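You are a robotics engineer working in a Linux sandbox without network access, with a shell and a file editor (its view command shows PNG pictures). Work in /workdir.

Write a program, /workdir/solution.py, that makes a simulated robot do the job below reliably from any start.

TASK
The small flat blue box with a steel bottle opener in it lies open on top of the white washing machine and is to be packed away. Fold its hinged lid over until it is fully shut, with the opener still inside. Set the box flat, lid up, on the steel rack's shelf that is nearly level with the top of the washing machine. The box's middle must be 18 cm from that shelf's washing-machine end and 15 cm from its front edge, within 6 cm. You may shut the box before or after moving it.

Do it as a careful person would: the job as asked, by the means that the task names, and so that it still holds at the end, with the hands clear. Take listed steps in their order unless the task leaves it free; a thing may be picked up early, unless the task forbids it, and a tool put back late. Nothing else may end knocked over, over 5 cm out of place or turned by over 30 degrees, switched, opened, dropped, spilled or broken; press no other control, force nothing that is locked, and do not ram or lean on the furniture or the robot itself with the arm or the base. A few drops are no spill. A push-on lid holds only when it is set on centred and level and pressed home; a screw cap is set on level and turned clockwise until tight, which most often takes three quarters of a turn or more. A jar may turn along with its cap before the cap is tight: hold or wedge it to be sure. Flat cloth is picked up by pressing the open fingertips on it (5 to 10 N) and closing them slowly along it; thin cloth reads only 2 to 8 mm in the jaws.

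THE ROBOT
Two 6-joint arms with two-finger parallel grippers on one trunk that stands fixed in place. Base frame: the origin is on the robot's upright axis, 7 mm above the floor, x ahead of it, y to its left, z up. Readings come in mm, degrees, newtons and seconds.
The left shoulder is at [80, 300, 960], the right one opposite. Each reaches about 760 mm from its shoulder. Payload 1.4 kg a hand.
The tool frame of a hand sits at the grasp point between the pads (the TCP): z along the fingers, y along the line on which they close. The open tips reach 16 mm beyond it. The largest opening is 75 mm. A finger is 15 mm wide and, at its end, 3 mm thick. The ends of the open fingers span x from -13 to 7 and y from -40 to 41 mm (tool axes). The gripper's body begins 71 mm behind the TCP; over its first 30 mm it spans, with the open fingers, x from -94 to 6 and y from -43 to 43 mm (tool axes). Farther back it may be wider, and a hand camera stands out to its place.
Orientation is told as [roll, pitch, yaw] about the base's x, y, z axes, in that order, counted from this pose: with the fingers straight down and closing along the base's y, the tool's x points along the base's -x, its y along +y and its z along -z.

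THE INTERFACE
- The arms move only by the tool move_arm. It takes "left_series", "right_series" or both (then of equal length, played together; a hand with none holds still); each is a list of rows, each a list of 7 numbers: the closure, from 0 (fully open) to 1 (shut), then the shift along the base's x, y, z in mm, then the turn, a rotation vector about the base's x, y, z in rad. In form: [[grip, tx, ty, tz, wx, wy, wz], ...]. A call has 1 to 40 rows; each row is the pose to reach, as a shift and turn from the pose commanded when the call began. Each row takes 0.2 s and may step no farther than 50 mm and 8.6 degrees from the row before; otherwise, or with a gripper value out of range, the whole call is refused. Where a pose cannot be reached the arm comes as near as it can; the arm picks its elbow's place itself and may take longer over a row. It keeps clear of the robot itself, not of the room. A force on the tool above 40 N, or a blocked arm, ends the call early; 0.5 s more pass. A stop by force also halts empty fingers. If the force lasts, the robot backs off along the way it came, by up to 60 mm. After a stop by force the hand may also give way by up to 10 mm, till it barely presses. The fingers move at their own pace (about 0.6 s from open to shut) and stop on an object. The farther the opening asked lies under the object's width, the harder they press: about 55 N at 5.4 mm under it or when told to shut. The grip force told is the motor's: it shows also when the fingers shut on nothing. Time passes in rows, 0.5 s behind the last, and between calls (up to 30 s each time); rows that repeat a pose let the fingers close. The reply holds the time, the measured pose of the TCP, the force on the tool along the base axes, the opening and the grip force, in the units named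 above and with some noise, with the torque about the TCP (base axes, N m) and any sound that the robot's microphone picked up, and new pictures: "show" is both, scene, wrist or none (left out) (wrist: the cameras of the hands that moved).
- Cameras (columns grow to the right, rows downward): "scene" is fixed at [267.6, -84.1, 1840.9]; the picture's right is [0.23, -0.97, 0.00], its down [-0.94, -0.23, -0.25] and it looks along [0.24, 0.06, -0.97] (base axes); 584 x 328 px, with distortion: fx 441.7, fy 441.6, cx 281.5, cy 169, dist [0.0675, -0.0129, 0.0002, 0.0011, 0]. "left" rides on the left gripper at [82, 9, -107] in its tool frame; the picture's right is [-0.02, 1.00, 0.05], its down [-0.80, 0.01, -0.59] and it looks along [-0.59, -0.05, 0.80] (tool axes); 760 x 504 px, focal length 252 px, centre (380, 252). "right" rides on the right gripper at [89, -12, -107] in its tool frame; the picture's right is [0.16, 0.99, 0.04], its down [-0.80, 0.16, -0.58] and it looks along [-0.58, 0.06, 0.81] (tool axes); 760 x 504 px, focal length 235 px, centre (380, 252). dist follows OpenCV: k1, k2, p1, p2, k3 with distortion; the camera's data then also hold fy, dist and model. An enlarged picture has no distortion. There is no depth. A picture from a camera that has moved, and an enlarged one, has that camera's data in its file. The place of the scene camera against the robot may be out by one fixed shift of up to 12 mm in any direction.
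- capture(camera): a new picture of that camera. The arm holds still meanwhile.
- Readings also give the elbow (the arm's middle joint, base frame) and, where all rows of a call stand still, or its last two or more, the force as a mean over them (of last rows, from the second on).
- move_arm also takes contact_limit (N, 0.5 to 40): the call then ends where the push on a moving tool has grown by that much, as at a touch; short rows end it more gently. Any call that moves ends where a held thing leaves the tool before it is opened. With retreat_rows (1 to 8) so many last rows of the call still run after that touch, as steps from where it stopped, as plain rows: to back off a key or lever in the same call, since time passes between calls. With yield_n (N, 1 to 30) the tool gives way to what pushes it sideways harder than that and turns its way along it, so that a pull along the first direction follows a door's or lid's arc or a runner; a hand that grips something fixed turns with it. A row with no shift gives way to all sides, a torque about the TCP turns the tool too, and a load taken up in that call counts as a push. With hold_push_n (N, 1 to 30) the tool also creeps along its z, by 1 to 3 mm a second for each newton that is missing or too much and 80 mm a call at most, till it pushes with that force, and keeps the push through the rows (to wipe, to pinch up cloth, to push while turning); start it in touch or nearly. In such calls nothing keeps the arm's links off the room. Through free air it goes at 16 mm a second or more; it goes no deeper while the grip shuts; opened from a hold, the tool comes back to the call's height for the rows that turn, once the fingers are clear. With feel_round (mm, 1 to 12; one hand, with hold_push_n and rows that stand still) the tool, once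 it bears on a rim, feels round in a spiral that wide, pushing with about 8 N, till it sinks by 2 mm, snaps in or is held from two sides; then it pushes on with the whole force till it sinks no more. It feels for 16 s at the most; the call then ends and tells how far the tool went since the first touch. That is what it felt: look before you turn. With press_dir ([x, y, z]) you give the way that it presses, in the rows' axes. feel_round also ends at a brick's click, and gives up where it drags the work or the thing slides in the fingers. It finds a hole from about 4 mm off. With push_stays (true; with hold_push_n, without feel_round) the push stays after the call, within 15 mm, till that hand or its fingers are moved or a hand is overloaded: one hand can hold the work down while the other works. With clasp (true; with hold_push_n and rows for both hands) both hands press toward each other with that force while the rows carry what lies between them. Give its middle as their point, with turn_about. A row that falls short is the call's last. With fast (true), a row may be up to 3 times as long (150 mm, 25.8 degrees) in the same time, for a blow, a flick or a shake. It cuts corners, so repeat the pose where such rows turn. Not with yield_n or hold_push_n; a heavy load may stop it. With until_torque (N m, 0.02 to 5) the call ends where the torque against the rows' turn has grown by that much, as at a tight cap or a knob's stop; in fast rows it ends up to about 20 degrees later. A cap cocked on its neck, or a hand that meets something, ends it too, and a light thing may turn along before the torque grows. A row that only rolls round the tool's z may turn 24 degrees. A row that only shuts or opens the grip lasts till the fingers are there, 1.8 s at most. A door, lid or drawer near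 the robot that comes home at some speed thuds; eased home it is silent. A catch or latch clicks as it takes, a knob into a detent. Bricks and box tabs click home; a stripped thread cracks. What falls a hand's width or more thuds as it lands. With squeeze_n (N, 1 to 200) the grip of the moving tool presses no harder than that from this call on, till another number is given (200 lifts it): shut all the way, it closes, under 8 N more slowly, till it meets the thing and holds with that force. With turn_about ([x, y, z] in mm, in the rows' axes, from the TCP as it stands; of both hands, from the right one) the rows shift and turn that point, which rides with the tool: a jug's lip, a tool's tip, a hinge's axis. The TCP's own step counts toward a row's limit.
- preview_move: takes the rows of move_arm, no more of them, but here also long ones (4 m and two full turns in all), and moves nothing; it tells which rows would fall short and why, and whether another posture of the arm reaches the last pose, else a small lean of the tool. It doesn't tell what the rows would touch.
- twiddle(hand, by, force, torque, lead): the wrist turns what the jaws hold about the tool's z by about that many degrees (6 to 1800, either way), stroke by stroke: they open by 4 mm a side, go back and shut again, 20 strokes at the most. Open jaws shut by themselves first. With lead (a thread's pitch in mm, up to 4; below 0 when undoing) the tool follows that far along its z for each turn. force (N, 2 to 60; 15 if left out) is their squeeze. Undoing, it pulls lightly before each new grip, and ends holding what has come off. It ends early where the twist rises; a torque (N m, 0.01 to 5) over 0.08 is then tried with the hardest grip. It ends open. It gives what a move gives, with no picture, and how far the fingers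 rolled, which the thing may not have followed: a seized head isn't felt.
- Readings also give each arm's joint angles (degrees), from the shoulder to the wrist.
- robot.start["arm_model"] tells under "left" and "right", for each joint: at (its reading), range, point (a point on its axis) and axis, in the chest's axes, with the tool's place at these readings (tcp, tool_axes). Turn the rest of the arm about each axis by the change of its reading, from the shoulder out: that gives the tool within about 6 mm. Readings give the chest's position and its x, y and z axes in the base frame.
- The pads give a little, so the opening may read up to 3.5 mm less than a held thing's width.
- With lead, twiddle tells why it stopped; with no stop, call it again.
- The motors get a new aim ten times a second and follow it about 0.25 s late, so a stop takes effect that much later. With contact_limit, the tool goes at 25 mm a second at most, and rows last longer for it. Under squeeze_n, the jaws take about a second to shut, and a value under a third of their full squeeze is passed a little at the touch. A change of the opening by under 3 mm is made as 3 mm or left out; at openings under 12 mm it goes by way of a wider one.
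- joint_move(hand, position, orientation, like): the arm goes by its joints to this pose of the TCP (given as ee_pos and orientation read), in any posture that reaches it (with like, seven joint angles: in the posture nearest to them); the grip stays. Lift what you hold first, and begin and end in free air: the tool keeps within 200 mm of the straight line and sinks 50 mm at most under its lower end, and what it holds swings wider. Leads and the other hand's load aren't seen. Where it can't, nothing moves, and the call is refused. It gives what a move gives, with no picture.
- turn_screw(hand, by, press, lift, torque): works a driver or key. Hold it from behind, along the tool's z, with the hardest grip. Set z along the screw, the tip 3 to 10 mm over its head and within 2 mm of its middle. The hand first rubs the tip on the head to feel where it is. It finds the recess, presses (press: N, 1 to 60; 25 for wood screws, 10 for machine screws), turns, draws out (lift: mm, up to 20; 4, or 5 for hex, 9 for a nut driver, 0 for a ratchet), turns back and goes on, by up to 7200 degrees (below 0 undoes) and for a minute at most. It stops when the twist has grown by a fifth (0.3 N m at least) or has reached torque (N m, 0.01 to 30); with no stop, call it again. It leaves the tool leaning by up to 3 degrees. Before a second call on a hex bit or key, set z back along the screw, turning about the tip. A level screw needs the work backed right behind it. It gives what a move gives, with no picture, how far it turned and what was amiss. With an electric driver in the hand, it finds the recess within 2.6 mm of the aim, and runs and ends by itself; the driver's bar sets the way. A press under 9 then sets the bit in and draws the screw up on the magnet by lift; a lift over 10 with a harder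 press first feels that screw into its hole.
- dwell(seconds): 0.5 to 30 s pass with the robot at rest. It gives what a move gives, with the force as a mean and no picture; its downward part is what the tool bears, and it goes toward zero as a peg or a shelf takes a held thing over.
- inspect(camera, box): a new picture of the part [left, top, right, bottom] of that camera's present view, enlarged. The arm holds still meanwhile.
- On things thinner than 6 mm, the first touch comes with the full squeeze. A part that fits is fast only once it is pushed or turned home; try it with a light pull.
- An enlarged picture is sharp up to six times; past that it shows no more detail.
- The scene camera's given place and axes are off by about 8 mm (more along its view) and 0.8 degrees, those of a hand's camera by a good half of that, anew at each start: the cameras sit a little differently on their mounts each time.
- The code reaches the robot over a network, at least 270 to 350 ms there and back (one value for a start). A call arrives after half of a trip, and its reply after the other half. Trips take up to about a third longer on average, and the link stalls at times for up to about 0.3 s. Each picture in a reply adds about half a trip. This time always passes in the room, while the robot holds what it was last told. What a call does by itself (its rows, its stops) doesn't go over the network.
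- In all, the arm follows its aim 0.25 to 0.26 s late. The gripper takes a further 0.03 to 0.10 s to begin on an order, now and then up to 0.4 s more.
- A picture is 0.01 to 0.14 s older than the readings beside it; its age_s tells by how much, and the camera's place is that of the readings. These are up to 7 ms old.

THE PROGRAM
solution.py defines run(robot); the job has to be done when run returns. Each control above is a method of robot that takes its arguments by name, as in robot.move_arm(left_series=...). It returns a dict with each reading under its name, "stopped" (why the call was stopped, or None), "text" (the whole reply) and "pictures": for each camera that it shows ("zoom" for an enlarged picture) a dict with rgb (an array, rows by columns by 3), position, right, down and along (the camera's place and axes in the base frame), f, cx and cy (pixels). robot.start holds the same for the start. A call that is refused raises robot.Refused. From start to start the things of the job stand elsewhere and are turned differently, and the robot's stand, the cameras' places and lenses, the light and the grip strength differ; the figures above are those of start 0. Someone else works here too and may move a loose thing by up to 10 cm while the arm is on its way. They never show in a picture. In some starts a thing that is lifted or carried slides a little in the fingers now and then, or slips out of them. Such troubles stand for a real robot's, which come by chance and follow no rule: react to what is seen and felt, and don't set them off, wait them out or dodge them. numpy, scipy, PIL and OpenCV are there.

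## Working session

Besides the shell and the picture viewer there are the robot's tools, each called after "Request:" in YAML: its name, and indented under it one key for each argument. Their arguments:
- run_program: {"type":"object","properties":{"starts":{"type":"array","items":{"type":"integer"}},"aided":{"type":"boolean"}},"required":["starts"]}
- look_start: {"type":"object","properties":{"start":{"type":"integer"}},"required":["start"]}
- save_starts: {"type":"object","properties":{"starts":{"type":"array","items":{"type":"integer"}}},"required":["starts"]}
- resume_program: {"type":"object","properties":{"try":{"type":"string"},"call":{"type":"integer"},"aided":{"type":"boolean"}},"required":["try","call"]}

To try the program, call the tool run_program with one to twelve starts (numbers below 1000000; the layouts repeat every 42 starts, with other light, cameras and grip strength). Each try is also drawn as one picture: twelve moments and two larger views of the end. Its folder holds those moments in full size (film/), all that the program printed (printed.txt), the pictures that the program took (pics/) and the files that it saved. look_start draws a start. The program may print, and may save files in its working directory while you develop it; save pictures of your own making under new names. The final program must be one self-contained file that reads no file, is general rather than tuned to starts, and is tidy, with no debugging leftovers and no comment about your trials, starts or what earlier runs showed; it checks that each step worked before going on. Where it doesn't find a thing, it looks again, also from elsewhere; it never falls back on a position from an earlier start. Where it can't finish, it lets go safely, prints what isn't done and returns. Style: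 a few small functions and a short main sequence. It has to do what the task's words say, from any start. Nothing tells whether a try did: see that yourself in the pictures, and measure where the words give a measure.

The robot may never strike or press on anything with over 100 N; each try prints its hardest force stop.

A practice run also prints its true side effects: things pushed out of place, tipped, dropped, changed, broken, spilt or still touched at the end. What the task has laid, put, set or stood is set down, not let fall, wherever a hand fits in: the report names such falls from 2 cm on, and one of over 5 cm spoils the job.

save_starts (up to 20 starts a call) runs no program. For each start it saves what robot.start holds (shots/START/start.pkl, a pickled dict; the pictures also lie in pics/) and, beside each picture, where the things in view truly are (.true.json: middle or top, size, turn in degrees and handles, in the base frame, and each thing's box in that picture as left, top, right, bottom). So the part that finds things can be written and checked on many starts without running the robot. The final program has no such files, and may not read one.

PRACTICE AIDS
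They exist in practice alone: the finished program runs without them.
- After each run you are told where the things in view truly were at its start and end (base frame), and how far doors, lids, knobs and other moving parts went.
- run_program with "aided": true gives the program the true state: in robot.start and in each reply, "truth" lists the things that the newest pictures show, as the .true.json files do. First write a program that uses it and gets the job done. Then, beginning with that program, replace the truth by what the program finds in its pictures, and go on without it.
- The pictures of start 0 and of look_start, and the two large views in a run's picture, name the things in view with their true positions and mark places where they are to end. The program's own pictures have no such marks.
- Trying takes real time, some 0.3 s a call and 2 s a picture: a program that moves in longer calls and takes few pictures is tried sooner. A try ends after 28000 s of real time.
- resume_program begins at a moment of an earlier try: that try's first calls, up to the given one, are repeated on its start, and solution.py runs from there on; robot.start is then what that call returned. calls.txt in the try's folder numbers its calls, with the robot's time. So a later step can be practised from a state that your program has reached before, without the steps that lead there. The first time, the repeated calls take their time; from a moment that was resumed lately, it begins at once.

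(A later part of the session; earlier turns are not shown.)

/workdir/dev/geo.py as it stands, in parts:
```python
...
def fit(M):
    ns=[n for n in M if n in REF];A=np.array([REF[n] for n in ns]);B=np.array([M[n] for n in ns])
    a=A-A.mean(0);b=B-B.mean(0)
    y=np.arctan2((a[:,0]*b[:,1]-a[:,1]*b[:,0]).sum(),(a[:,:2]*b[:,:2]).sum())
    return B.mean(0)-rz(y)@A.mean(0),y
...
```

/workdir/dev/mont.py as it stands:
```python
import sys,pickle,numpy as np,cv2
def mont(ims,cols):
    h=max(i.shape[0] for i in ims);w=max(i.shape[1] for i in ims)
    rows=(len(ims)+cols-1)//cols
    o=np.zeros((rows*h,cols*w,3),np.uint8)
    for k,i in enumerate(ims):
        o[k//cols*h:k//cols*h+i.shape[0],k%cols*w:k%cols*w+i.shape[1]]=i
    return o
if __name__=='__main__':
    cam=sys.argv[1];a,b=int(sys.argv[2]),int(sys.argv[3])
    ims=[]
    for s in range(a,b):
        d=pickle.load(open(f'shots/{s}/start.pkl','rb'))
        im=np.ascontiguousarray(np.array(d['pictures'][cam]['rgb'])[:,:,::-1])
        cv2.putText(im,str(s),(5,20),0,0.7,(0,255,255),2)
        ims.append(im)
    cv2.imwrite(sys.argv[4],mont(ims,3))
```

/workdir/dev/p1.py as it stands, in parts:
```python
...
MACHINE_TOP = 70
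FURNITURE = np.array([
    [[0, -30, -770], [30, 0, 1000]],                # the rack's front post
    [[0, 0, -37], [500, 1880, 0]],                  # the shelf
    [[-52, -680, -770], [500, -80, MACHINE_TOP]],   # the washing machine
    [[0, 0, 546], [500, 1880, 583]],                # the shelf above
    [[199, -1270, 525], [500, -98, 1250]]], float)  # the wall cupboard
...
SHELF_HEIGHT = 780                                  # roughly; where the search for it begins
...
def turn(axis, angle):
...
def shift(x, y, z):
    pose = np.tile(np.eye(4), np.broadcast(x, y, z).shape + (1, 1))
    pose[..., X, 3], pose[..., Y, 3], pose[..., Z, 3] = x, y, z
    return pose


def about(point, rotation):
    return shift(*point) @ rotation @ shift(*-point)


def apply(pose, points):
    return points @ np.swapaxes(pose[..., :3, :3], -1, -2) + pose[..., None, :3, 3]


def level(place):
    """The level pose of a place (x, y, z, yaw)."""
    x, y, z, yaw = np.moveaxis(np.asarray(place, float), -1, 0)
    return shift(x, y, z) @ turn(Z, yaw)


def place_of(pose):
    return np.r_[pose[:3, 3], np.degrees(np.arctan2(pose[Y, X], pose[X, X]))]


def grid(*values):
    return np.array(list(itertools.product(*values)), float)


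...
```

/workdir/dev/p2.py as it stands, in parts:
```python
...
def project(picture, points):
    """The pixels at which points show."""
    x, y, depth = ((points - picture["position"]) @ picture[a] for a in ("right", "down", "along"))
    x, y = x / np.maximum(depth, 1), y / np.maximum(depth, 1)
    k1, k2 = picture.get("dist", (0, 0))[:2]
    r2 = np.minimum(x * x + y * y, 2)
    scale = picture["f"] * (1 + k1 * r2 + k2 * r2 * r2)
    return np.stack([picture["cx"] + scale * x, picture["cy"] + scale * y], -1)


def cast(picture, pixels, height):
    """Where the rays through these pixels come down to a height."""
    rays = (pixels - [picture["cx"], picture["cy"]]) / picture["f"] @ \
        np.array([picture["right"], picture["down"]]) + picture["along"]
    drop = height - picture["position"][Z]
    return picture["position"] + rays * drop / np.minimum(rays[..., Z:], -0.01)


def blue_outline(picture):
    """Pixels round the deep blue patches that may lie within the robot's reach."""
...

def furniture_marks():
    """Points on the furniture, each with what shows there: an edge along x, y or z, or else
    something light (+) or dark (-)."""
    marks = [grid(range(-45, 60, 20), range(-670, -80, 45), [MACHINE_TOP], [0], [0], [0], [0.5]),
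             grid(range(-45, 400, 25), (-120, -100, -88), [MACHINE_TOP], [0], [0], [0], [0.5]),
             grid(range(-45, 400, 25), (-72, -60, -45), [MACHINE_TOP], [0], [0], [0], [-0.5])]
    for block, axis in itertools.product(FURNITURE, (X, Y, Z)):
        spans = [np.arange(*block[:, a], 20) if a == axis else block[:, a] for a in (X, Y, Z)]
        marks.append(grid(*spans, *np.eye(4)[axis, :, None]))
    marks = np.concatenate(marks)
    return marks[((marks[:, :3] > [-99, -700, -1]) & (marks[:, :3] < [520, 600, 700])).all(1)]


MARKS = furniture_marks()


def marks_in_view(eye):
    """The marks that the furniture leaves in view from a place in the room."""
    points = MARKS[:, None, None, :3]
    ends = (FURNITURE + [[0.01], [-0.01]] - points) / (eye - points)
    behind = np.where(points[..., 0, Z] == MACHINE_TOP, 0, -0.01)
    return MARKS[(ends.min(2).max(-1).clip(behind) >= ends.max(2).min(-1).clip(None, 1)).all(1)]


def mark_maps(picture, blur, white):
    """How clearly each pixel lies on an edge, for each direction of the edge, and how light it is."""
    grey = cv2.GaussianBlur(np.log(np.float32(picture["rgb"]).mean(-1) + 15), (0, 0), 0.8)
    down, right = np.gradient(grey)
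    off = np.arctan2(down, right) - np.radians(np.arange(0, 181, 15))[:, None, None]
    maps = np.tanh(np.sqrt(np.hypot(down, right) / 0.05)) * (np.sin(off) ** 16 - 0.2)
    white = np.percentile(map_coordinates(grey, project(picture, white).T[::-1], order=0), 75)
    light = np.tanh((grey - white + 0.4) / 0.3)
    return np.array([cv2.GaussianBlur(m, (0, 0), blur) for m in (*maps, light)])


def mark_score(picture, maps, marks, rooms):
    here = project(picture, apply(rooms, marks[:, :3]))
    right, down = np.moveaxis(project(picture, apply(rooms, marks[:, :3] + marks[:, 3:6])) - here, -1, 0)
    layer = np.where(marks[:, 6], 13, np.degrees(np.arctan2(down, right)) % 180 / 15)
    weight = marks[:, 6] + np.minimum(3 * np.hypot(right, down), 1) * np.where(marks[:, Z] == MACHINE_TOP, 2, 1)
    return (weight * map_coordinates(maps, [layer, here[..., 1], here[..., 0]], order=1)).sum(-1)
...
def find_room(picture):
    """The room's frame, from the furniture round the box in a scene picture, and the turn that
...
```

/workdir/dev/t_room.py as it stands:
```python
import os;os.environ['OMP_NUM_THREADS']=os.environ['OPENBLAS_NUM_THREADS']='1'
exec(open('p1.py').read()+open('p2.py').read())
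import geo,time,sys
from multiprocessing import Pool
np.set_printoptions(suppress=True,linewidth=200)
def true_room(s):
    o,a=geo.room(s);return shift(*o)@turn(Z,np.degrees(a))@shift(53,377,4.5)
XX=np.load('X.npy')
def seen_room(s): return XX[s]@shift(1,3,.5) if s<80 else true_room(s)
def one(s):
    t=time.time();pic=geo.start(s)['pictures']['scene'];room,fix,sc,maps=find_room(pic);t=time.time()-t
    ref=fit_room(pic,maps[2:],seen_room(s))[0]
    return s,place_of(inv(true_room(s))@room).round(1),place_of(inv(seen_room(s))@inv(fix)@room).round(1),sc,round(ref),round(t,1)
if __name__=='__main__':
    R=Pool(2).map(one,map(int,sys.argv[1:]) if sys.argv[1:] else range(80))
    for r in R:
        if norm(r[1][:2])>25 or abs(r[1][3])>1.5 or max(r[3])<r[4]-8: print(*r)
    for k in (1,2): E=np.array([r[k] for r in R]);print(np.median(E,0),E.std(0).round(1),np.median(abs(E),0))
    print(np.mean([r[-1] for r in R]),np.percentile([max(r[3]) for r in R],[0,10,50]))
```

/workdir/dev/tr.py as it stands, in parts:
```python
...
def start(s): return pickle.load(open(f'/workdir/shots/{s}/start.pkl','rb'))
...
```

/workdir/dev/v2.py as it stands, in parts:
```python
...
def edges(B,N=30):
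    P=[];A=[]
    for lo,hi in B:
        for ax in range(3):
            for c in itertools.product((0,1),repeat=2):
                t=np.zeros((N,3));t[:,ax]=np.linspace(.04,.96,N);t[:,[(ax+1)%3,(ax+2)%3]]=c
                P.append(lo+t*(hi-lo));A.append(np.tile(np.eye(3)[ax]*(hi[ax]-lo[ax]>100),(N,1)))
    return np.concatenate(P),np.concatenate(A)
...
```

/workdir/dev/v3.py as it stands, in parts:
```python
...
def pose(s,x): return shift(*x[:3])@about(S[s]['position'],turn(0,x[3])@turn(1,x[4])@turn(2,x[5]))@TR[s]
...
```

```bash
cd /workdir/dev && sed -i 's/else range(80)/else range(120)/' t_room.py && time python t_room.py
```

```text
21 [33.7  7.5  5.8  0.7] [ 3.  -1.4  1.1 -0.2] [149, 141, 139, 139, 150, 141, 116, 122] 143 4.9
30 [-2.6  5.7 -6.   0.3] [-3.6  0.9  2.9 -0.1] [167, 168, 141, 131, 142, 137, 125, 146] 177 4.2
34 [-7.8  9.9 13.7 -0.4] [ 7.3 -5.4  2.3 -0.8] [102, 101, 74, 79, 72, 92, 104, 108] 117 3.9
42 [  4.4 -12.    6.8   0.1] [-4.4 -0.3  5.6  0.4] [98, 82, 95, 85, 77, 92, 77, 91] 131 3.7
54 [-7.1 45.3  8.5  0. ] [ 3.9 -5.5  2.2 -0.1] [117, 118, 114, 114, 114, 114, 113, 113] 122 3.1
63 [-55.  111.3  16.4   3.1] [-31.2  45.9  14.2   3.1] [72, 62, 61, 60, 71, 73, 73, 64] 105 3.7
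69 [ 78.   16.7  18.8 -25.9] [ 69.5  18.4  14.4 -26.2] [85, 77, 77, 77, 61, 84, 60, 62] 88 4.2
75 [17.8 23.4  0.2 -0.7] [ -1.3  -0.9 -10.2  -0.2] [112, 134, 138, 115, 113, 87, 110, 135] 141 3.4
102 [ 311.1 -108.2   13.8  -33.3] [ 291.2 -141.    11.4  -33.3] [84, 68, 82, 80, 77, 81, 79, 92] 80 4.8
103 [ 56.9  31.5  11.3 -41.2] [ 61.7  47.2  10.8 -41.2] [91, 88, 74, 80, 88, 83, 86, 61] 42 4.5
112 [ 73.7  10.1  -3.8 -33.9] [ 77.4  13.8  -3.2 -33.9] [82, 85, 74, 85, 78, 74, 83, 79] 81 4.6
113 [ 4.5 28.1 -1.  -0.8] [35.1 19.1 -6.5 -0.8] [53, 50, 50, 51, 87, 83, 40, 87] 90 3.7
[ 2.15  3.25  1.5  -0.1 ] [31.4 16.8  8.6  6.1] [5.4 5.8 5.4 0.4]
[-0.35 -0.55  0.   -0.1 ] [29.5 16.5  6.   6.1] [1.9  1.75 3.05 0.2 ]
3.8016666666666667 [ 60.   97.7 133. ]
real	3m58.289s
user	7m37.029s
sys	0m2.577s
```

```bash
cd /workdir/dev && cat > t_ov.py <<'E'
exec(open('t_room.py').read().split("def one")[0])
from mont import mont
def one(s):
    k=1.5
    picture=geo.start(s)['pictures']['scene']
    im=cv2.resize(np.uint8((picture['rgb'][:,:,::-1]/255)**.8*255),None,fx=k,fy=k,interpolation=cv2.INTER_CUBIC)
    r=find_room(picture)
    for room,col in ((seen_room(s),(0,255,0)),(inv(r[1])@r[0],(0,0,255))):
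      for u in (project(picture,apply(room,marks_in_view(apply(inv(room),picture['position']))[:,:3])).clip(-99,999)+.5)*k: cv2.circle(im,(int(u[0]),int(u[1])),1,col,-1)
    cv2.putText(im,str(s),(5,25),0,1,(0,0,255),2)
    return im
cv2.imwrite('m1.png',mont(Pool(2).map(one,map(int,sys.argv[1:])),2))
E
python t_ov.py 63 69 102 103 112 113
```

```text
(no output)
```

View /workdir/dev/m1.png

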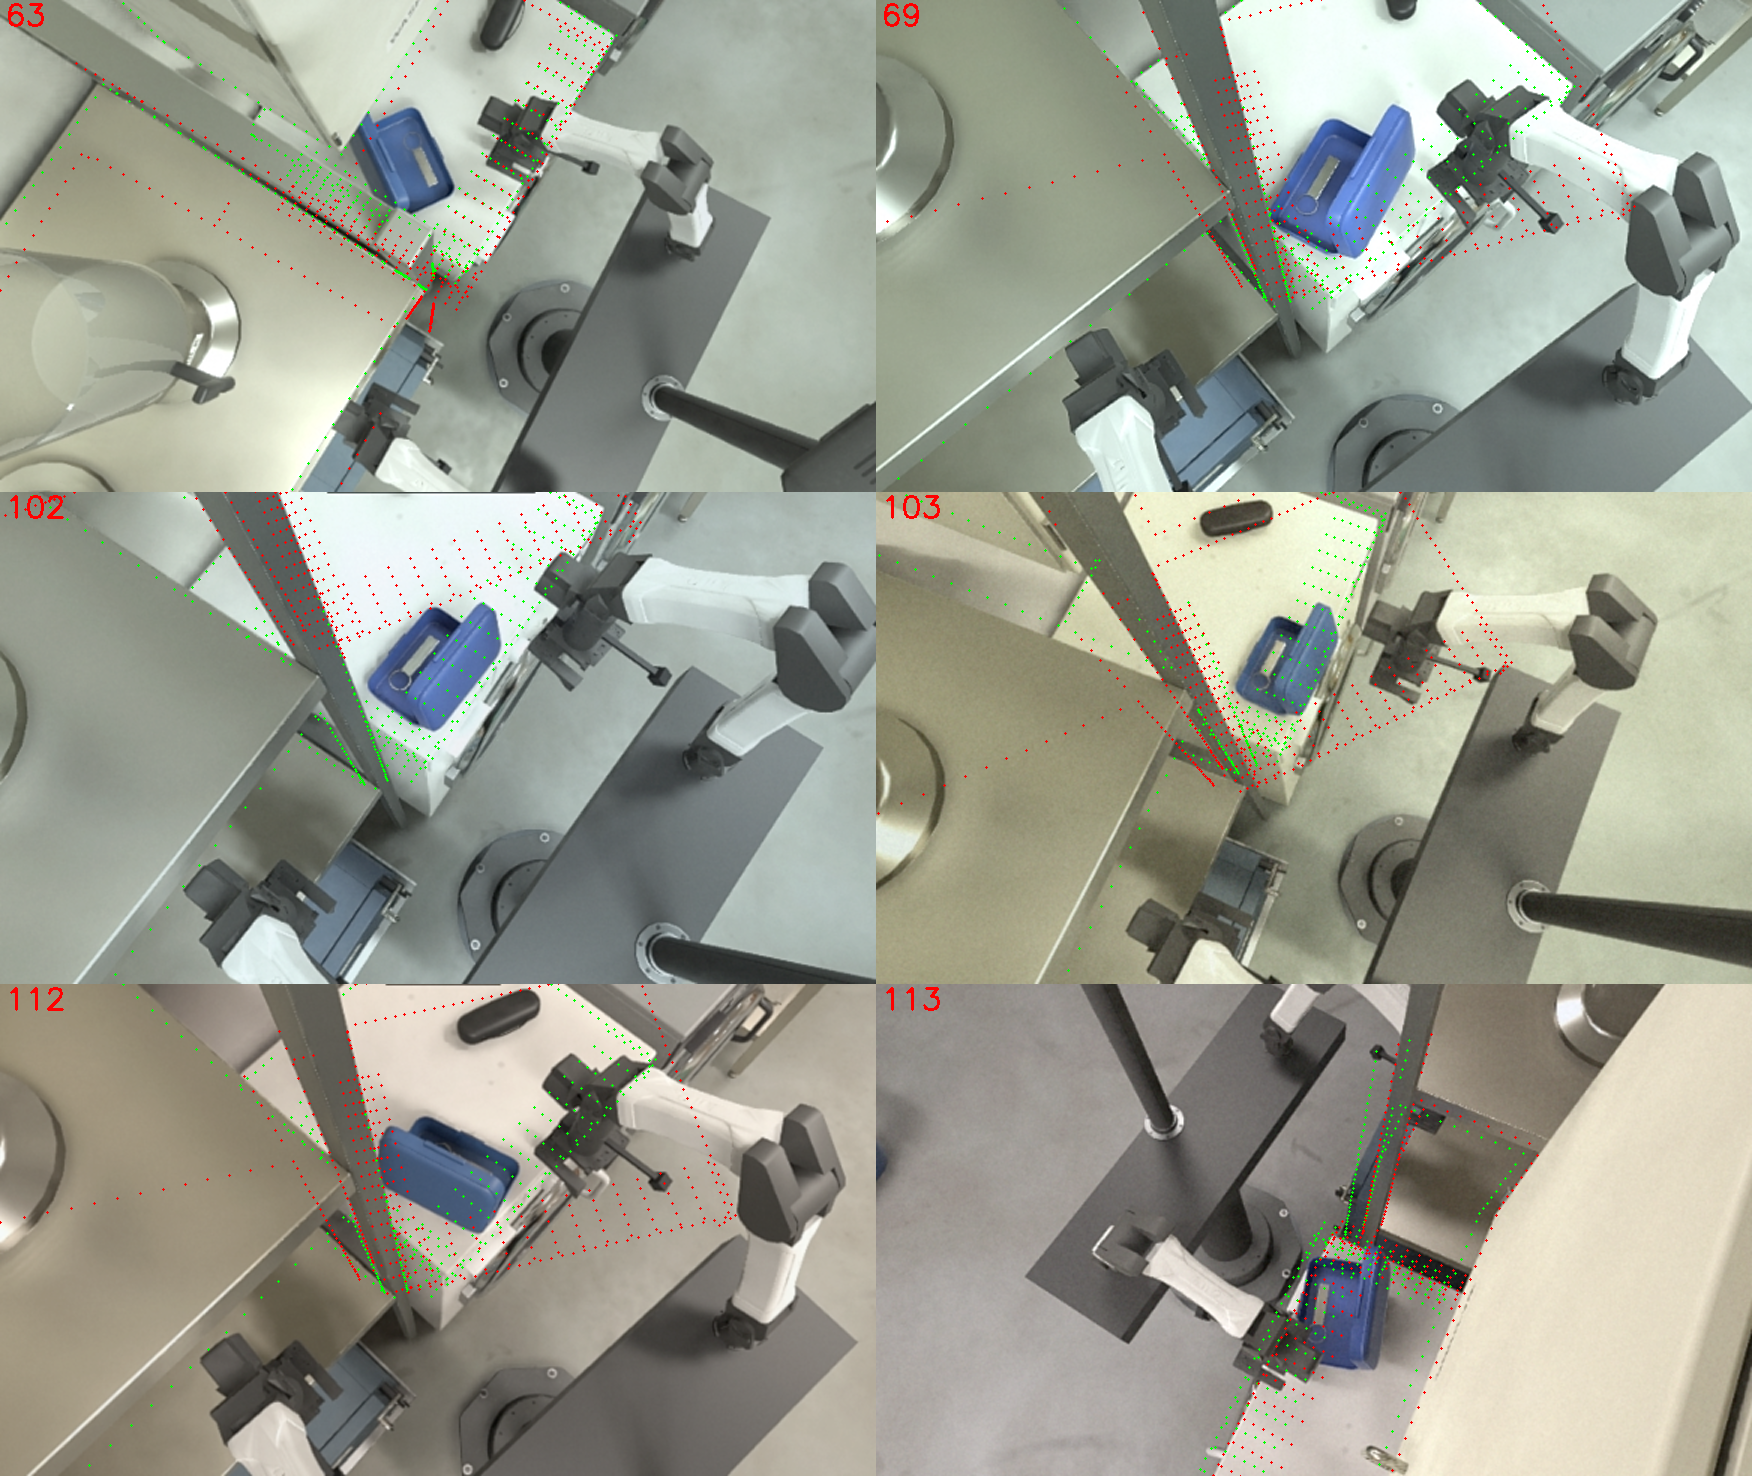

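```bash
cd /workdir/dev && cp p2.py p2_old.py && python - <<'E'
s=open('p2.py').read()
s=s[:s.index('def furniture_marks')]
s+='''def furniture_marks():
    """Points on the furniture, each with what shows there: an edge along x, y or z, or else
    something light (+) or dark (-)."""
    marks = [grid(range(-45, 60, 20), range(-670, -80, 45), [MACHINE_TOP], [0], [0], [0], [0.5]),
             grid(range(-45, 400, 25), (-120, -100, -88), [MACHINE_TOP], [0], [0], [0], [0.5]),
             grid(range(-45, 400, 25), (-72, -60, -45), [MACHINE_TOP], [0], [0], [0], [-0.5])]
    for block, axis in itertools.product(FURNITURE, (X, Y, Z)):
        spans = [np.arange(*block[:, a], 20) if a == axis else block[:, a] for a in (X, Y, Z)]
        marks.append(grid(*spans, *np.eye(4)[axis, :, None]))
    marks = np.concatenate(marks)
    return marks[((marks[:, :3] > [-99, -700, -400]) & (marks[:, :3] < [520, 1000, 700])).all(1)]


MARKS = furniture_marks()


def marks_in_view(eye):
    """The marks that the furniture leaves in view from a place in the room."""
    points = MARKS[:, None, None, :3]
    ends = (FURNITURE + [[0.01], [-0.01]] - points) / (eye - points)
    behind = np.where(np.isin(points[..., 0, Z], (0, MACHINE_TOP)), 0, -0.01)
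    return MARKS[(ends.min(2).max(-1).clip(behind) >= ends.max(2).min(-1).clip(None, 1)).all(1)]


def mark_maps(picture, blur, spot=None):
    """How clearly each pixel lies on an edge, for each direction of the edge, and how light it is
    against the white top round a spot."""
    grey = cv2.GaussianBlur(np.log(np.float32(picture["rgb"]).mean(-1) + 15), (0, 0), 0.8)
    down, right = np.gradient(grey)
    off = np.arctan2(down, right) - np.radians(np.arange(0, 181, 15), dtype="f")[:, None, None]
    maps = np.tanh(np.sqrt(np.hypot(down, right) / 0.05)) * (np.sin(off) ** 16 - 0.2) * np.hypot(1, blur / 3)
    light = 0 * grey
    if spot is not None:
        top = project(picture, spot + grid(range(-180, 181, 20), range(-180, 181, 20), [0]))
        light = np.tanh((grey - np.percentile(map_coordinates(grey, top.T[::-1], order=0), 75) + 0.4) / 0.3)
    return np.array([cv2.GaussianBlur(m, (0, 0), blur) for m in (*maps, light)])


def mark_score(picture, maps, marks, rooms):
    here = project(picture, apply(rooms, marks[:, :3]))
    right, down = np.moveaxis(project(picture, apply(rooms, marks[:, :3] + marks[:, 3:6])) - here, -1, 0)
    layer = np.where(marks[:, 6], 13, np.degrees(np.arctan2(down, right)) % 180 / 15)
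    weight = marks[:, 6] + np.minimum(3 * np.hypot(right, down), 1.5) * np.where(marks[:, Z] == MACHINE_TOP, 2, 1)
    return (weight * map_coordinates(maps, [layer, here[..., 1], here[..., 0]], order=1)).sum(-1)


def rough_scores(picture, maps, rooms):
    eyes, scores = apply(inv(rooms), picture["position"][None])[:, 0], np.zeros(len(rooms))
    for cell in np.unique(eyes // 80, axis=0):
        near = (eyes // 80 == cell).all(1)
        scores[near] = mark_score(picture, maps, marks_in_view(eyes[near].mean(0))[::3], rooms[near])
    return scores


def fit_room(picture, maps, room, spread):
    """Shifts the room and turns the camera till the room's marks match the picture.
    Gives the score, the shifted room and the turn."""
    def moved(x):
        x = x * spread
        return shift(*x[:3]) @ room @ turn(Z, x[3]), about(picture["position"], turn(X, x[4]) @ turn(Y, x[5]) @ turn(Z, x[6]))

    def cost(x):
        shifted, askew = moved(x)
        return 1.5 * x @ x - mark_score(picture, sharper, marks, askew @ shifted)

    x = np.zeros(7)
    for sharper in maps:
        marks = marks_in_view(apply(inv(moved(x)[0]), picture["position"]))
        x = minimize(cost, x, method="L-BFGS-B", options={"eps": 1e-3, "maxiter": 25}).x
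    return -cost(x), *moved(x)


def find_room(pictures):
    """The room's frame, from the furniture round the box in a scene picture, and the turn that
    sets the scene camera's axes right."""
    scene = pictures["scene"]
    spot = cast(scene, blue_outline(scene).mean(0), SHELF_HEIGHT + MACHINE_TOP + 60) - [0, 0, 60]
    views = [(scene, [mark_maps(scene, blur, spot) for blur in (3, 1.5, 0.7)])]
    views += [(pictures[side], [mark_maps(pictures[side], blur) for blur in (10, 4, 1.5)]) for side in ("left", "right")]
    rooms = level(grid([spot[X]], [spot[Y]], [SHELF_HEIGHT], range(-70, 71, 2)))[:, None] @ \\
        level(grid(range(-420, 20, 15), range(100, 600, 15), [0], [0]))
    rooms = rooms[(apply(inv(rooms), grid([100], [-400, 400], [0]))[..., X] < 0).all(-1)]
    scores, fits = sum(rough_scores(picture, maps[0], rooms) for picture, maps in views), []
    for _ in range(5):
        room = rooms[scores.argmax()]
        scores[norm((rooms - room) * [400, 0, 0, 1], axis=(1, 2)) < 28] = -np.inf
        first = fit_room(*views[0], room, [40, 40, 12, 4, 0.8, 0.8, 0])
        fits.append([first] + [fit_room(*view, first[1], [15, 15, 15, 0, 3, 3, 3]) for view in views[1:]])
    best = max(fits, key=lambda fit: sum(f[0] for f in fit))
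    return best, [[round(f[0]) for f in fit] for fit in fits]
'''
open('p2.py','w').write(s)
E
cat > t_room3.py <<'E'
exec(open('t_room.py').read().split("def one")[0])
import pickle
def one(s):
    t=time.time();best,sc=find_room(geo.start(s)['pictures']);t=time.time()-t
    return s,np.array([place_of(inv(true_room(s))@f[1]) for f in best]),[f[0] for f in best],sc,t,best
if __name__=='__main__':
    R=Pool(2).map(one,map(int,sys.argv[1:]) if sys.argv[1:] else range(120));pickle.dump(R,open('R.pkl','wb'))
    for r in R:
        m=np.median(r[1],0)
        if sys.argv[1:] or norm(m[:2])>20 or abs(m[3])>1.5: print(r[0],r[1].round().astype(int).tolist(),np.int_(r[2]),np.sum(r[3],1))
    E=np.array([r[1] for r in R])
    for e in (*E.transpose(1,0,2),np.median(E,1),E.mean(1)): print(np.median(e,0).round(1),e.std(0).round(1),np.median(abs(e-np.median(e,0)),0).round(1))
    print(np.mean([r[4] for r in R]))
E
time python t_room3.py 63 69 102 103 112 113 54 21 42 8 11 46 38 14
```

```text
63 [[-6, 13, 6, 0], [2, 3, 14, 0], [-15, 1, 3, 0]] [119 115  98] [333 332 313 269 243]
69 [[2, -6, 17, -1], [1, -6, -6, -1], [3, 15, -3, -1]] [ 93 141  80] [299 316 312 189 276]
102 [[-2, 1, 14, -4], [-21, -13, 3, -4], [-7, -3, 16, -4]] [ 84 110  73] [122 207 210 268 149]
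103 [[7, 11, 2, 0], [-1, 9, -2, 0], [-19, 7, 2, 0]] [112 122  96] [276 201 312 331 257]
112 [[26, -16, 7, 0], [17, -11, -10, 0], [-12, -18, -4, 0]] [100 129  58] [290 107 286 250 130]
113 [[12, 23, 4, -1], [1, -6, -8, -1], [11, 9, -22, -1]] [ 97 109  96] [255 149 164 117 302]
54 [[-10, 20, 7, -1], [-12, 20, 8, -1], [-23, 21, -16, -1]] [124  65  44] [220 234 227 226 230]
21 [[12, 9, 2, 1], [8, -1, 8, 1], [-12, -12, 7, 1]] [174 133 102] [411 295 299 303 392]
42 [[-4, -12, 13, 0], [-1, -15, -2, 0], [-3, -20, 4, 0]] [206 123  82] [412 330 329 314 397]
8 [[5, -1, -12, -1], [2, -11, -9, -1], [-23, -8, 7, -1]] [99 82 92] [263 273 226 217 253]
11 [[2, -13, -6, 0], [7, -12, -5, 0], [-13, -15, -9, 0]] [138 151 100] [390 389 389 348 388]
46 [[-7, 12, -3, 0], [7, -7, -7, 0], [-14, 7, -7, 0]] [111  99  77] [288 220 148 139 283]
38 [[-6, 5, 1, 0], [2, 2, -8, 0], [-26, 6, -25, 0]] [130  71  67] [269 263 225 270 256]
14 [[-7, -11, -7, 0], [9, -5, -10, 0], [-14, -20, -20, 0]] [225 101  54] [363 380 375 236 247]
[-0.   3.   2.9 -0.4] [ 9.6 12.3  8.   1. ] [6.5 9.7 5.  0.4]
[ 1.6 -6.  -5.7 -0.4] [8.9 9.3 7.5 1. ] [4.  5.8 3.6 0.4]
[-13.   -0.8  -3.6  -0.4] [ 9.8 12.9 11.9  1. ] [ 5.8 10.1  9.2  0.4]
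[-2.  -2.1 -3.6 -0.4] [ 7.9 10.4  7.4  1. ] [4.5 8.6 5.5 0.4]
[-4.  -0.2 -1.5 -0.4] [ 6.7 10.2  6.9  1. ] [4.3 7.8 5.7 0.4]
12.984404274395533
real	1m39.681s
user	2m57.525s
sys	0m2.650s
```

```bash
cd /workdir/dev && python - <<'E'
s=open('p2.py').read()
a=s.index('def fit_room');b=s.index('def find_room')
s=s[:a]+'''def fit_room(picture, maps, room, spread):
    """Shifts the room and turns the camera till the room's marks match the picture.
    Gives the score, the shifted room and the turn."""
    best, shifted = RNG.normal(size=(200, 7)), room[None]
    for step in range(15):
        marks = marks_in_view(apply(inv(shifted[0]), picture["position"]))[step % 2::2]
        tries = RNG.multivariate_normal(best[:10].mean(0), np.cov(best.T) * (1.5 if step else 1), 400)
        x = (tries * spread).T
        shifted = shift(*x[:3]) @ room @ turn(Z, x[3])
        askew = about(picture["position"], turn(X, x[4]) @ turn(Y, x[5]) @ turn(Z, x[6]))
        scores = 2 * mark_score(picture, maps[step // 5], marks, askew @ shifted) - 1.5 * (tries ** 2).sum(1)
        order = np.argsort(-scores)
        best, shifted = tries[order[:30]], shifted[order]
    return scores.max(), shifted[0], askew[order[0]]


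'''+s[b:]
s=s.replace('[40, 40, 12, 4, 0.8, 0.8, 0]','[20, 20, 12, 3, 0.8, 0.8, 0]').replace('range(5):\n        room = rooms','range(3):\n        room = rooms').replace('< 28]','< 60]').replace('range(-70, 71, 2)','range(-69, 70, 3)').replace('range(-420, 20, 15), range(100, 600, 15)','range(-420, 20, 20), range(100, 600, 20)')
s=s.replace('[0], [0], [0], [-0.5])]','[0], [0], [0], [-0.5]),\n             grid([-52], range(-670, -80, 20), [MACHINE_TOP - 25], [0], [1], [0], [0])]').replace('(0, MACHINE_TOP))','(0, MACHINE_TOP - 25, MACHINE_TOP))')
open('p2.py','w').write(s)
E
time python t_room3.py 63 69 102 103 112 113 54 21 42 8 11 46 38 14
```

```text
63 [[-2, 16, 10, 0], [3, 3, 3, 0], [-17, 13, 6, 0]] [110 107 127] [323 329 346]
69 [[1, -2, 7, -7], [-29, -18, -6, -7], [32, -3, -3, -7]] [ 69 124 116] [311 248 276]
102 [[-7, 3, 17, -4], [-22, -18, 2, -4], [4, 2, 2, -4]] [ 90 112  58] [210 245 260]
103 [[8, 11, 3, 0], [0, -6, -7, 0], [-16, 6, 2, 0]] [125 136 127] [390 340 224]
112 [[15, -14, 1, 4], [40, -9, -15, 4], [-20, -10, -11, 4]] [ 90 145  69] [299 162 306]
113 [[13, -3, -2, -2], [-2, -5, 0, -2], [28, -26, -14, -2]] [103 101  89] [287 293 274]
54 [[-10, 41, 6, 0], [-9, 20, 9, 0], [-7, 32, -10, 0]] [133  65  48] [236 249 137]
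21 [[13, 10, 2, 1], [16, 0, -3, 1], [-4, -4, -3, 1]] [170 156 115] [438 443 316]
42 [[-3, -13, -2, 0], [6, -14, -9, 0], [17, -11, -22, 0]] [258 152 107] [519 508 504]
8 [[7, 8, -19, -1], [8, 4, -24, -1], [-9, 5, 3, -1]] [112  86 107] [308 305 243]
11 [[2, -15, -3, 0], [7, -13, -5, 0], [7, -2, -6, 0]] [160 172 128] [462 424 448]
46 [[-2, 3, 0, 0], [16, -15, -11, 0], [-1, 0, -1, 0]] [125 103 124] [321 354 220]
38 [[-16, 2, 4, 1], [3, 1, -8, 1], [-28, 1, -1, 1]] [137  69  73] [274 281 278]
14 [[-5, -12, -9, 0], [8, -8, -13, 0], [-3, -20, -19, 0]] [211  99  53] [364 333 333]
[-0.2  2.6  1.4 -0.2] [ 8.7 14.5  8.2  2.5] [6.7 7.9 3.9 0.4]
[ 4.5 -7.  -6.4 -0.2] [16.1 10.3  8.   2.5] [5.8 7.8 5.2 0.4]
[-3.5 -1.3 -3.  -0.2] [17.  13.5  8.2  2.5] [11.7  7.1  5.4  0.4]
[ 0.3  0.1 -2.3 -0.2] [ 8.5 11.6  6.9  2.5] [6.6 5.8 4.3 0.4]
[ 1.8 -4.2 -2.8 -0.2] [ 7.6 11.7  6.2  2.5] [5.5 7.  3.5 0.4]
8.545952882085528
real	1m6.655s
user	1m56.198s
sys	0m2.550s
```

```bash
cd /workdir/dev && python - <<'E'
s=open('p2.py').read()
s=s[:s.index('def mark_maps')]
s+='''def mark_maps(picture, spot):
    """How clearly each pixel lies on an edge, for each direction of the edge, and last how light
    it is against the white top round a spot."""
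    grey = cv2.GaussianBlur(np.log(np.float32(picture["rgb"]).mean(-1) + 15), (0, 0), 0.8)
    down, right = np.gradient(grey)
    off = np.arctan2(down, right) - np.radians(np.arange(0, 181, 15), dtype="f")[:, None, None]
    edges = np.tanh(np.sqrt(np.hypot(down, right) / 0.08)) * (np.sin(off) ** 16 - 0.2)
    top = project(picture, spot + grid(range(-180, 181, 20), range(-180, 181, 20), [0]))
    white = np.percentile(map_coordinates(grey, top.T[::-1], order=0), 75)
    return np.array([*edges, np.tanh((grey - white + 0.4) / 0.3)])


def blurred(maps, blur):
    return np.array([cv2.GaussianBlur(layer, (0, 0), blur) for layer in maps])


def mark_pixels(picture, marks, rooms):
    """Where marks show, and how far and which way a millimetre of their edge runs."""
    pixels = project(picture, apply(rooms, marks[:, :3]))
    return pixels, project(picture, apply(rooms, marks[:, :3] + marks[:, 3:6])) - pixels


def evidence(maps, marks, pixels, run):
    """How well the picture bears out each mark."""
    layer = np.where(marks[:, 6], 13, np.degrees(np.arctan2(run[..., 1], run[..., 0])) % 180 / 15)
    weight = marks[:, 6] + np.minimum(3 * norm(run, axis=-1), 1.5) * (1 + (marks[:, Z] == MACHINE_TOP))
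    return weight * map_coordinates(maps, np.broadcast_arrays(layer, pixels[..., 1], pixels[..., 0]), order=1)


def room_scores(picture, maps, rooms, every=1):
    eyes, scores = apply(inv(rooms), picture["position"][None])[:, 0], np.zeros(len(rooms))
    for cell in np.unique(eyes // 80, axis=0):
        near = (eyes // 80 == cell).all(1)
        marks = marks_in_view(eyes[near].mean(0))[::every]
        scores[near] = evidence(maps, marks, *mark_pixels(picture, marks, rooms[near])).sum(-1)
    return scores


def nearest_edges(picture, maps, room, reach):
    """Points on the room's edges, where the picture has them, and the ways across them there."""
    marks = marks_in_view(apply(inv(room), picture["position"]))
    marks = marks[marks[:, 6] == 0]
    pixels, run = mark_pixels(picture, marks, room)
    along = run / (norm(run, axis=1, keepdims=True) + 1e-9)
    across, steps = along[:, ::-1] * [1, -1], np.arange(-reach, reach + 0.1, 0.5)[:, None]
    found = np.mean([evidence(maps, marks, pixels + steps[..., None] * across + k * along, run)
                     for k in range(-4, 5, 2)], 0) * np.exp(-(steps / reach) ** 2 / 2)
    clear = found.max(0) > 0.15
    return marks[clear, :3], (pixels + steps[found.argmax(0)] * across)[clear], across[clear]


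def fit_room(views, guess):
    """Moves the room, and each camera within its errors, till the edges meet.
    Gives a score, the room and how each camera sees it."""
    def poses(x):
        room, errors = guess @ level(x[:4] * [60, 60, 15, 8]), x[4:].reshape(-1, 2, 3) * CAMERA_ERRORS
        return room, [shift(*by) @ about(picture["position"], turn(X, a) @ turn(Y, b) @ turn(Z, c)) @ room
                      for (picture, _), (by, (a, b, c)) in zip(views, errors)]

    def costs(x):
        off = np.concatenate([((project(picture, apply(seen, points)) - pixels) * across).sum(1) / wide
                              for (picture, _), seen, (points, pixels, across), wide in zip(views, poses(x)[1], edges, WIDE)])
        return np.r_[off / np.hypot(1, 3 * off / reach), 3 * x]

    x = np.zeros(22)
    for reach in (14, 12, 9, 7, 5, 3):
        edges = [nearest_edges(*view, seen, reach * wide) for view, seen, wide in zip(views, poses(x)[1], WIDE)]
        x = least_squares(costs, x, max_nfev=5).x
    room, seen = poses(x)
    return sum(room_scores(*view, pose[None])[0] for view, pose in zip(views, seen)) - x @ x, room, seen

CAMERA_ERRORS = np.array([[[9], [0.6]], [[8], [3]], [[8], [3]]])
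WIDE = 1, 1.7, 1.7

def find_room(pictures):
    scene = pictures["scene"]
    spot = cast(scene, blue_outline(scene).mean(0), SHELF_HEIGHT + MACHINE_TOP + 60) - [0, 0, 60]
    views = [(pictures[name], blurred(mark_maps(pictures[name], spot), 0.7)) for name in ("scene", "left", "right")]
    for _, maps in views[1:]:
        maps[-1] = 0
    rooms = level(grid([spot[X]], [spot[Y]], [SHELF_HEIGHT], range(-69, 70, 3)))[:, None] @ \\
        level(grid(range(-420, 20, 20), range(100, 600, 20), [0], [0]))
    rooms = rooms[(apply(inv(rooms), grid([100], [-400, 400], [0]))[..., X] < 0).all(-1)]
    scores = sum(blur * room_scores(picture, blurred(maps, blur), rooms, 3) for (picture, maps), blur in zip(views, (3.5, 10, 10)))
    fits = []
    for _ in range(6):
        room = rooms[scores.argmax()]
        scores[norm((rooms - room) * [400, 0, 0, 1], axis=(1, 2)) < 35] = -np.inf
        fits.append(fit_room(views, room))
    return max(fits, key=lambda fit: fit[0]), [round(f[0]) for f in fits], views
'''
open('p2.py','w').write(s)
E
cat > t_room3.py <<'E'
exec(open('t_room.py').read().split("def one")[0])
import pickle
def one(s):
    t=time.time();best,sc,views=find_room(geo.start(s)['pictures']);t=time.time()-t
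    ref=fit_room(views,true_room(s))
    return s,place_of(inv(true_room(s))@best[1]).round(1),sc,place_of(inv(true_room(s))@ref[1]).round(1),round(ref[0]),t,best
if __name__=='__main__':
    R=Pool(2).map(one,map(int,sys.argv[1:]) if sys.argv[1:] else range(120));pickle.dump(R,open('R.pkl','wb'))
    for r in R:
        m=r[1]
        if sys.argv[1:] or norm(m[:2])>18 or abs(m[3])>1.3 or r[4]>max(r[2])+25: print(*r[:5])
    for k in (1,3): e=np.array([r[k] for r in R]);print(np.median(e,0).round(1),e.std(0).round(1),np.median(abs(e-np.median(e,0)),0).round(1))
    print(np.mean([r[5] for r in R]),np.percentile([max(r[2]) for r in R],[0,10,50]))
E
time python t_room3.py 63 69 102 103 112 113 54 21 42 8 11 46 38 14
```

```text
63 [ 0.3 -3.6  3.6  0.3] [333, 246, 272, 241, 224, 284] [ 0.2 -8.5  2.8  0.2] 329
69 [-3.1 -3.7 -3.3 -2.3] [285, 232, 181, 245, 149, 184] [ 0.5 -2.4 -2.8  0.2] 345
102 [-6.1  0.7  1.  -4.1] [167, 142, 233, 151, 200, 144] [-0.6 -7.7 -4.4 -0.2] 280
103 [ 0.6  6.1  1.  -0.7] [314, 219, 206, 209, 195, 243] [-0.6  2.6  0.   0.3] 305
112 [ 19.4 -12.   -6.9  -1.8] [260, 177, 247, 93, 108, 141] [ 8.7 -5.5 -4.5 -0.5] 253
113 [-5.7  4.7 10.  -1.3] [215, 209, 185, 137, 153, 186] [ 8.5 -1.5  0.3  0.9] 256
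54 [-0.7 -2.4  0.7  0.3] [217, 220, 203, 252, 138, 194] [-0.6 -2.9  0.2  0.3] 251
21 [-0.7 -0.5  2.   0.2] [348, 313, 299, 223, 254, 237] [ 2.8 -0.4  0.3  0. ] 338
42 [-2.6 -9.1  0.1 -0.4] [399, 281, 261, 219, 211, 183] [-0.8 -9.7 -3.  -0.5] 409
8 [-0.7 13.4  0.7 -0.8] [232, 186, 161, 234, 104, 156] [-2.4 -7.3 -1.2 -0.9] 284
11 [  6.9 -10.3  -6.2  -0.3] [415, 416, 312, 208, 307, 309] [  6.7 -10.4  -5.8  -0.3] 415
46 [-5.9  2.4 -0.   0.3] [267, 252, 164, 247, 115, 131] [ 2.7  3.6 -4.5 -0.3] 309
38 [-4.7 -2.6 -4.6  0.1] [239, 196, 254, 263, 233, 194] [-4.8 -2.  -4.8  0. ] 264
14 [ 2.6 -6.9 -8.2  0.1] [349, 314, 161, 195, 206, 186] [ 2.8 -7.1 -9.6  0.1] 355
[-0.7 -2.5  0.4 -0.4] [6.4 6.7 4.6 1.2] [2.8 4.6 2.4 0.6]
[ 0.4 -4.2 -2.9  0. ] [3.9 4.3 3.1 0.4] [2.4 3.3 2.4 0.3]
4.891525438853672 [215.  233.3 276. ]
real	0m40.986s
user	1m12.338s
sys	0m0.730s
```

```bash
cd /workdir/dev && python - <<'E'
s=open('p2.py').read()
s=s.replace('''        fits.append(fit_room(views, room))
''','''        fits.append(fit_room(views, room))
    for _ in range(12):
        room = max(fits, key=lambda fit: fit[0])[1]
        fits.append(fit_room(views, room @ level(RNG.normal(0, [8, 8, 4, 2]))))
''').replace('for _ in range(6):\n        room = rooms','for _ in range(5):\n        room = rooms')
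open('p2.py','w').write(s)
E
time python t_room3.py
```

```text
Still running in the background as job /tmp/bash_jobs.1000/d5afafb4e01f (pid 3846).<string>:236: RuntimeWarning: divide by zero encountered in divide
<string>:236: RuntimeWarning: divide by zero encountered in divide
```

```bash
cat /tmp/bash_jobs.1000/d5afafb4e01f/stdout; cat /tmp/bash_jobs.1000/d5afafb4e01f/rc; cd /workdir/dev; cat e3.py | head -80
```

```text
5 [  7.5  17.5 -19.4   0.2] [252, 296, 283, 152, 156, 295, 305, 255, 246, 222, 247, 255, 245, 256, 257, 265, 202] [-2.6 -0.  -3.1  0.2] 368
13 [ 7.1  7.3 -1.2 -0.2] [342, 240, 199, 183, 320, 240, 339, 270, 287, 348, 244, 295, 274, 342, 259, 337, 308] [6.1 2.9 2.6 0.1] 395
31 [-6.8 26.6 -6.8 -0.7] [286, 299, 187, 159, 176, 289, 198, 211, 288, 265, 284, 241, 287, 290, 291, 288, 314] [-1.2  4.1  1.4 -0.5] 293
34 [ -2.4 -19.9  -0.8  -0. ] [183, 257, 165, 172, 165, 225, 272, 256, 235, 194, 223, 274, 245, 246, 135, 201, 261] [ -2.  -11.7  -3.2   0.3] 308
45 [-11.5  20.7 -10.9   0.9] [413, 397, 258, 337, 357, 404, 411, 411, 372, 369, 380, 368, 408, 405, 394, 361, 402] [-1.9  5.4 -4.   0.5] 404
87 [-10.    1.2 -12.8   0.6] [299, 313, 338, 251, 227, 290, 352, 351, 335, 333, 286, 290, 311, 339, 298, 342, 298] [-4.5 -0.  -8.6  0.3] 382
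102 [-11.6   0.   15.5  -2.2] [167, 142, 233, 151, 200, 225, 183, 234, 264, 232, 229, 233, 259, 230, 233, 247, 235] [-0.6 -7.7 -4.4 -0.2] 280
112 [ 19.4 -12.   -6.9  -1.8] [260, 177, 247, 93, 108, 241, 234, 229, 236, 232, 180, 231, 239, 237, 175, 237, 236] [ 8.7 -5.5 -4.5 -0.5] 253
113 [ 15.1  19.1 -20.2   0.1] [215, 209, 185, 137, 153, 208, 199, 194, 143, 220, 253, 272, 261, 244, 262, 251, 261] [ 8.5 -1.5  0.3  0.9] 256
[ 1.7 -3.4 -3.8  0. ] [5.1 6.9 6.2 0.5] [2.4 3.4 3.4 0.3]
[ 0.9 -3.2 -2.8 -0.1] [4.  5.3 4.3 0.5] [2.6 3.4 3.  0.3]
9.356448602676391 [256.  285.8 361. ]
0
def run(robot):
    B=rot('z',22);o=np.array([580,-213,843.])
    P=lambda *v:o+B@np.array(v,float)
    a=Arm(robot,'right');a.cp=P(-100,-140,200);a.cR=rot('z',25)@rot('y',-40)@DOWN
    a.cp=np.array([574,-211,843.])+rot('z',25)@[-100,-140,200]
    R=rot('y',-22)@DOWN
    a.go([(P(-60,-42,130),rot('y',-35)@DOWN),(P(-60,-42,82),R)],1,step=15,tag='over',show='both')
    q0=ik('right',mk(*a.pose()));J=jac('right',q0);K=np.array([80,80,80,20,10,10.]);p0=a.pose()[0];print(q0.round(),p0)
    for F in (6,12,18,24,30):
        T=links('right',q0+np.degrees(J[2]*-F/K))[3]
        r=a.go([(T[:3,3],T[:3,:3])],1,step=8,hold=2,tag=f'F{F}',show='wrist')
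        q=joints('right',r['right_joint angles'])
        print('   mv',(a.pose()[0]-p0).round(1),'dq',(ik('right',T)-q).round(1)[1:4],'tau',(jac('right',q).T@np.r_[r['right_wrist_force'],r['right_ft_torque']]).round(2)[1:4],[k for k in r if 'left' not in k and 'right' not in k and 'chest' not in k][3:-2])
    a.go([(P(-60,-42,82),R),(P(-60,-42,130),rot('y',-35)@DOWN),(P(-130,-140,180),rot('y',-45)@DOWN)],1,tag='over',show='both');zoom(robot,o,45)
```

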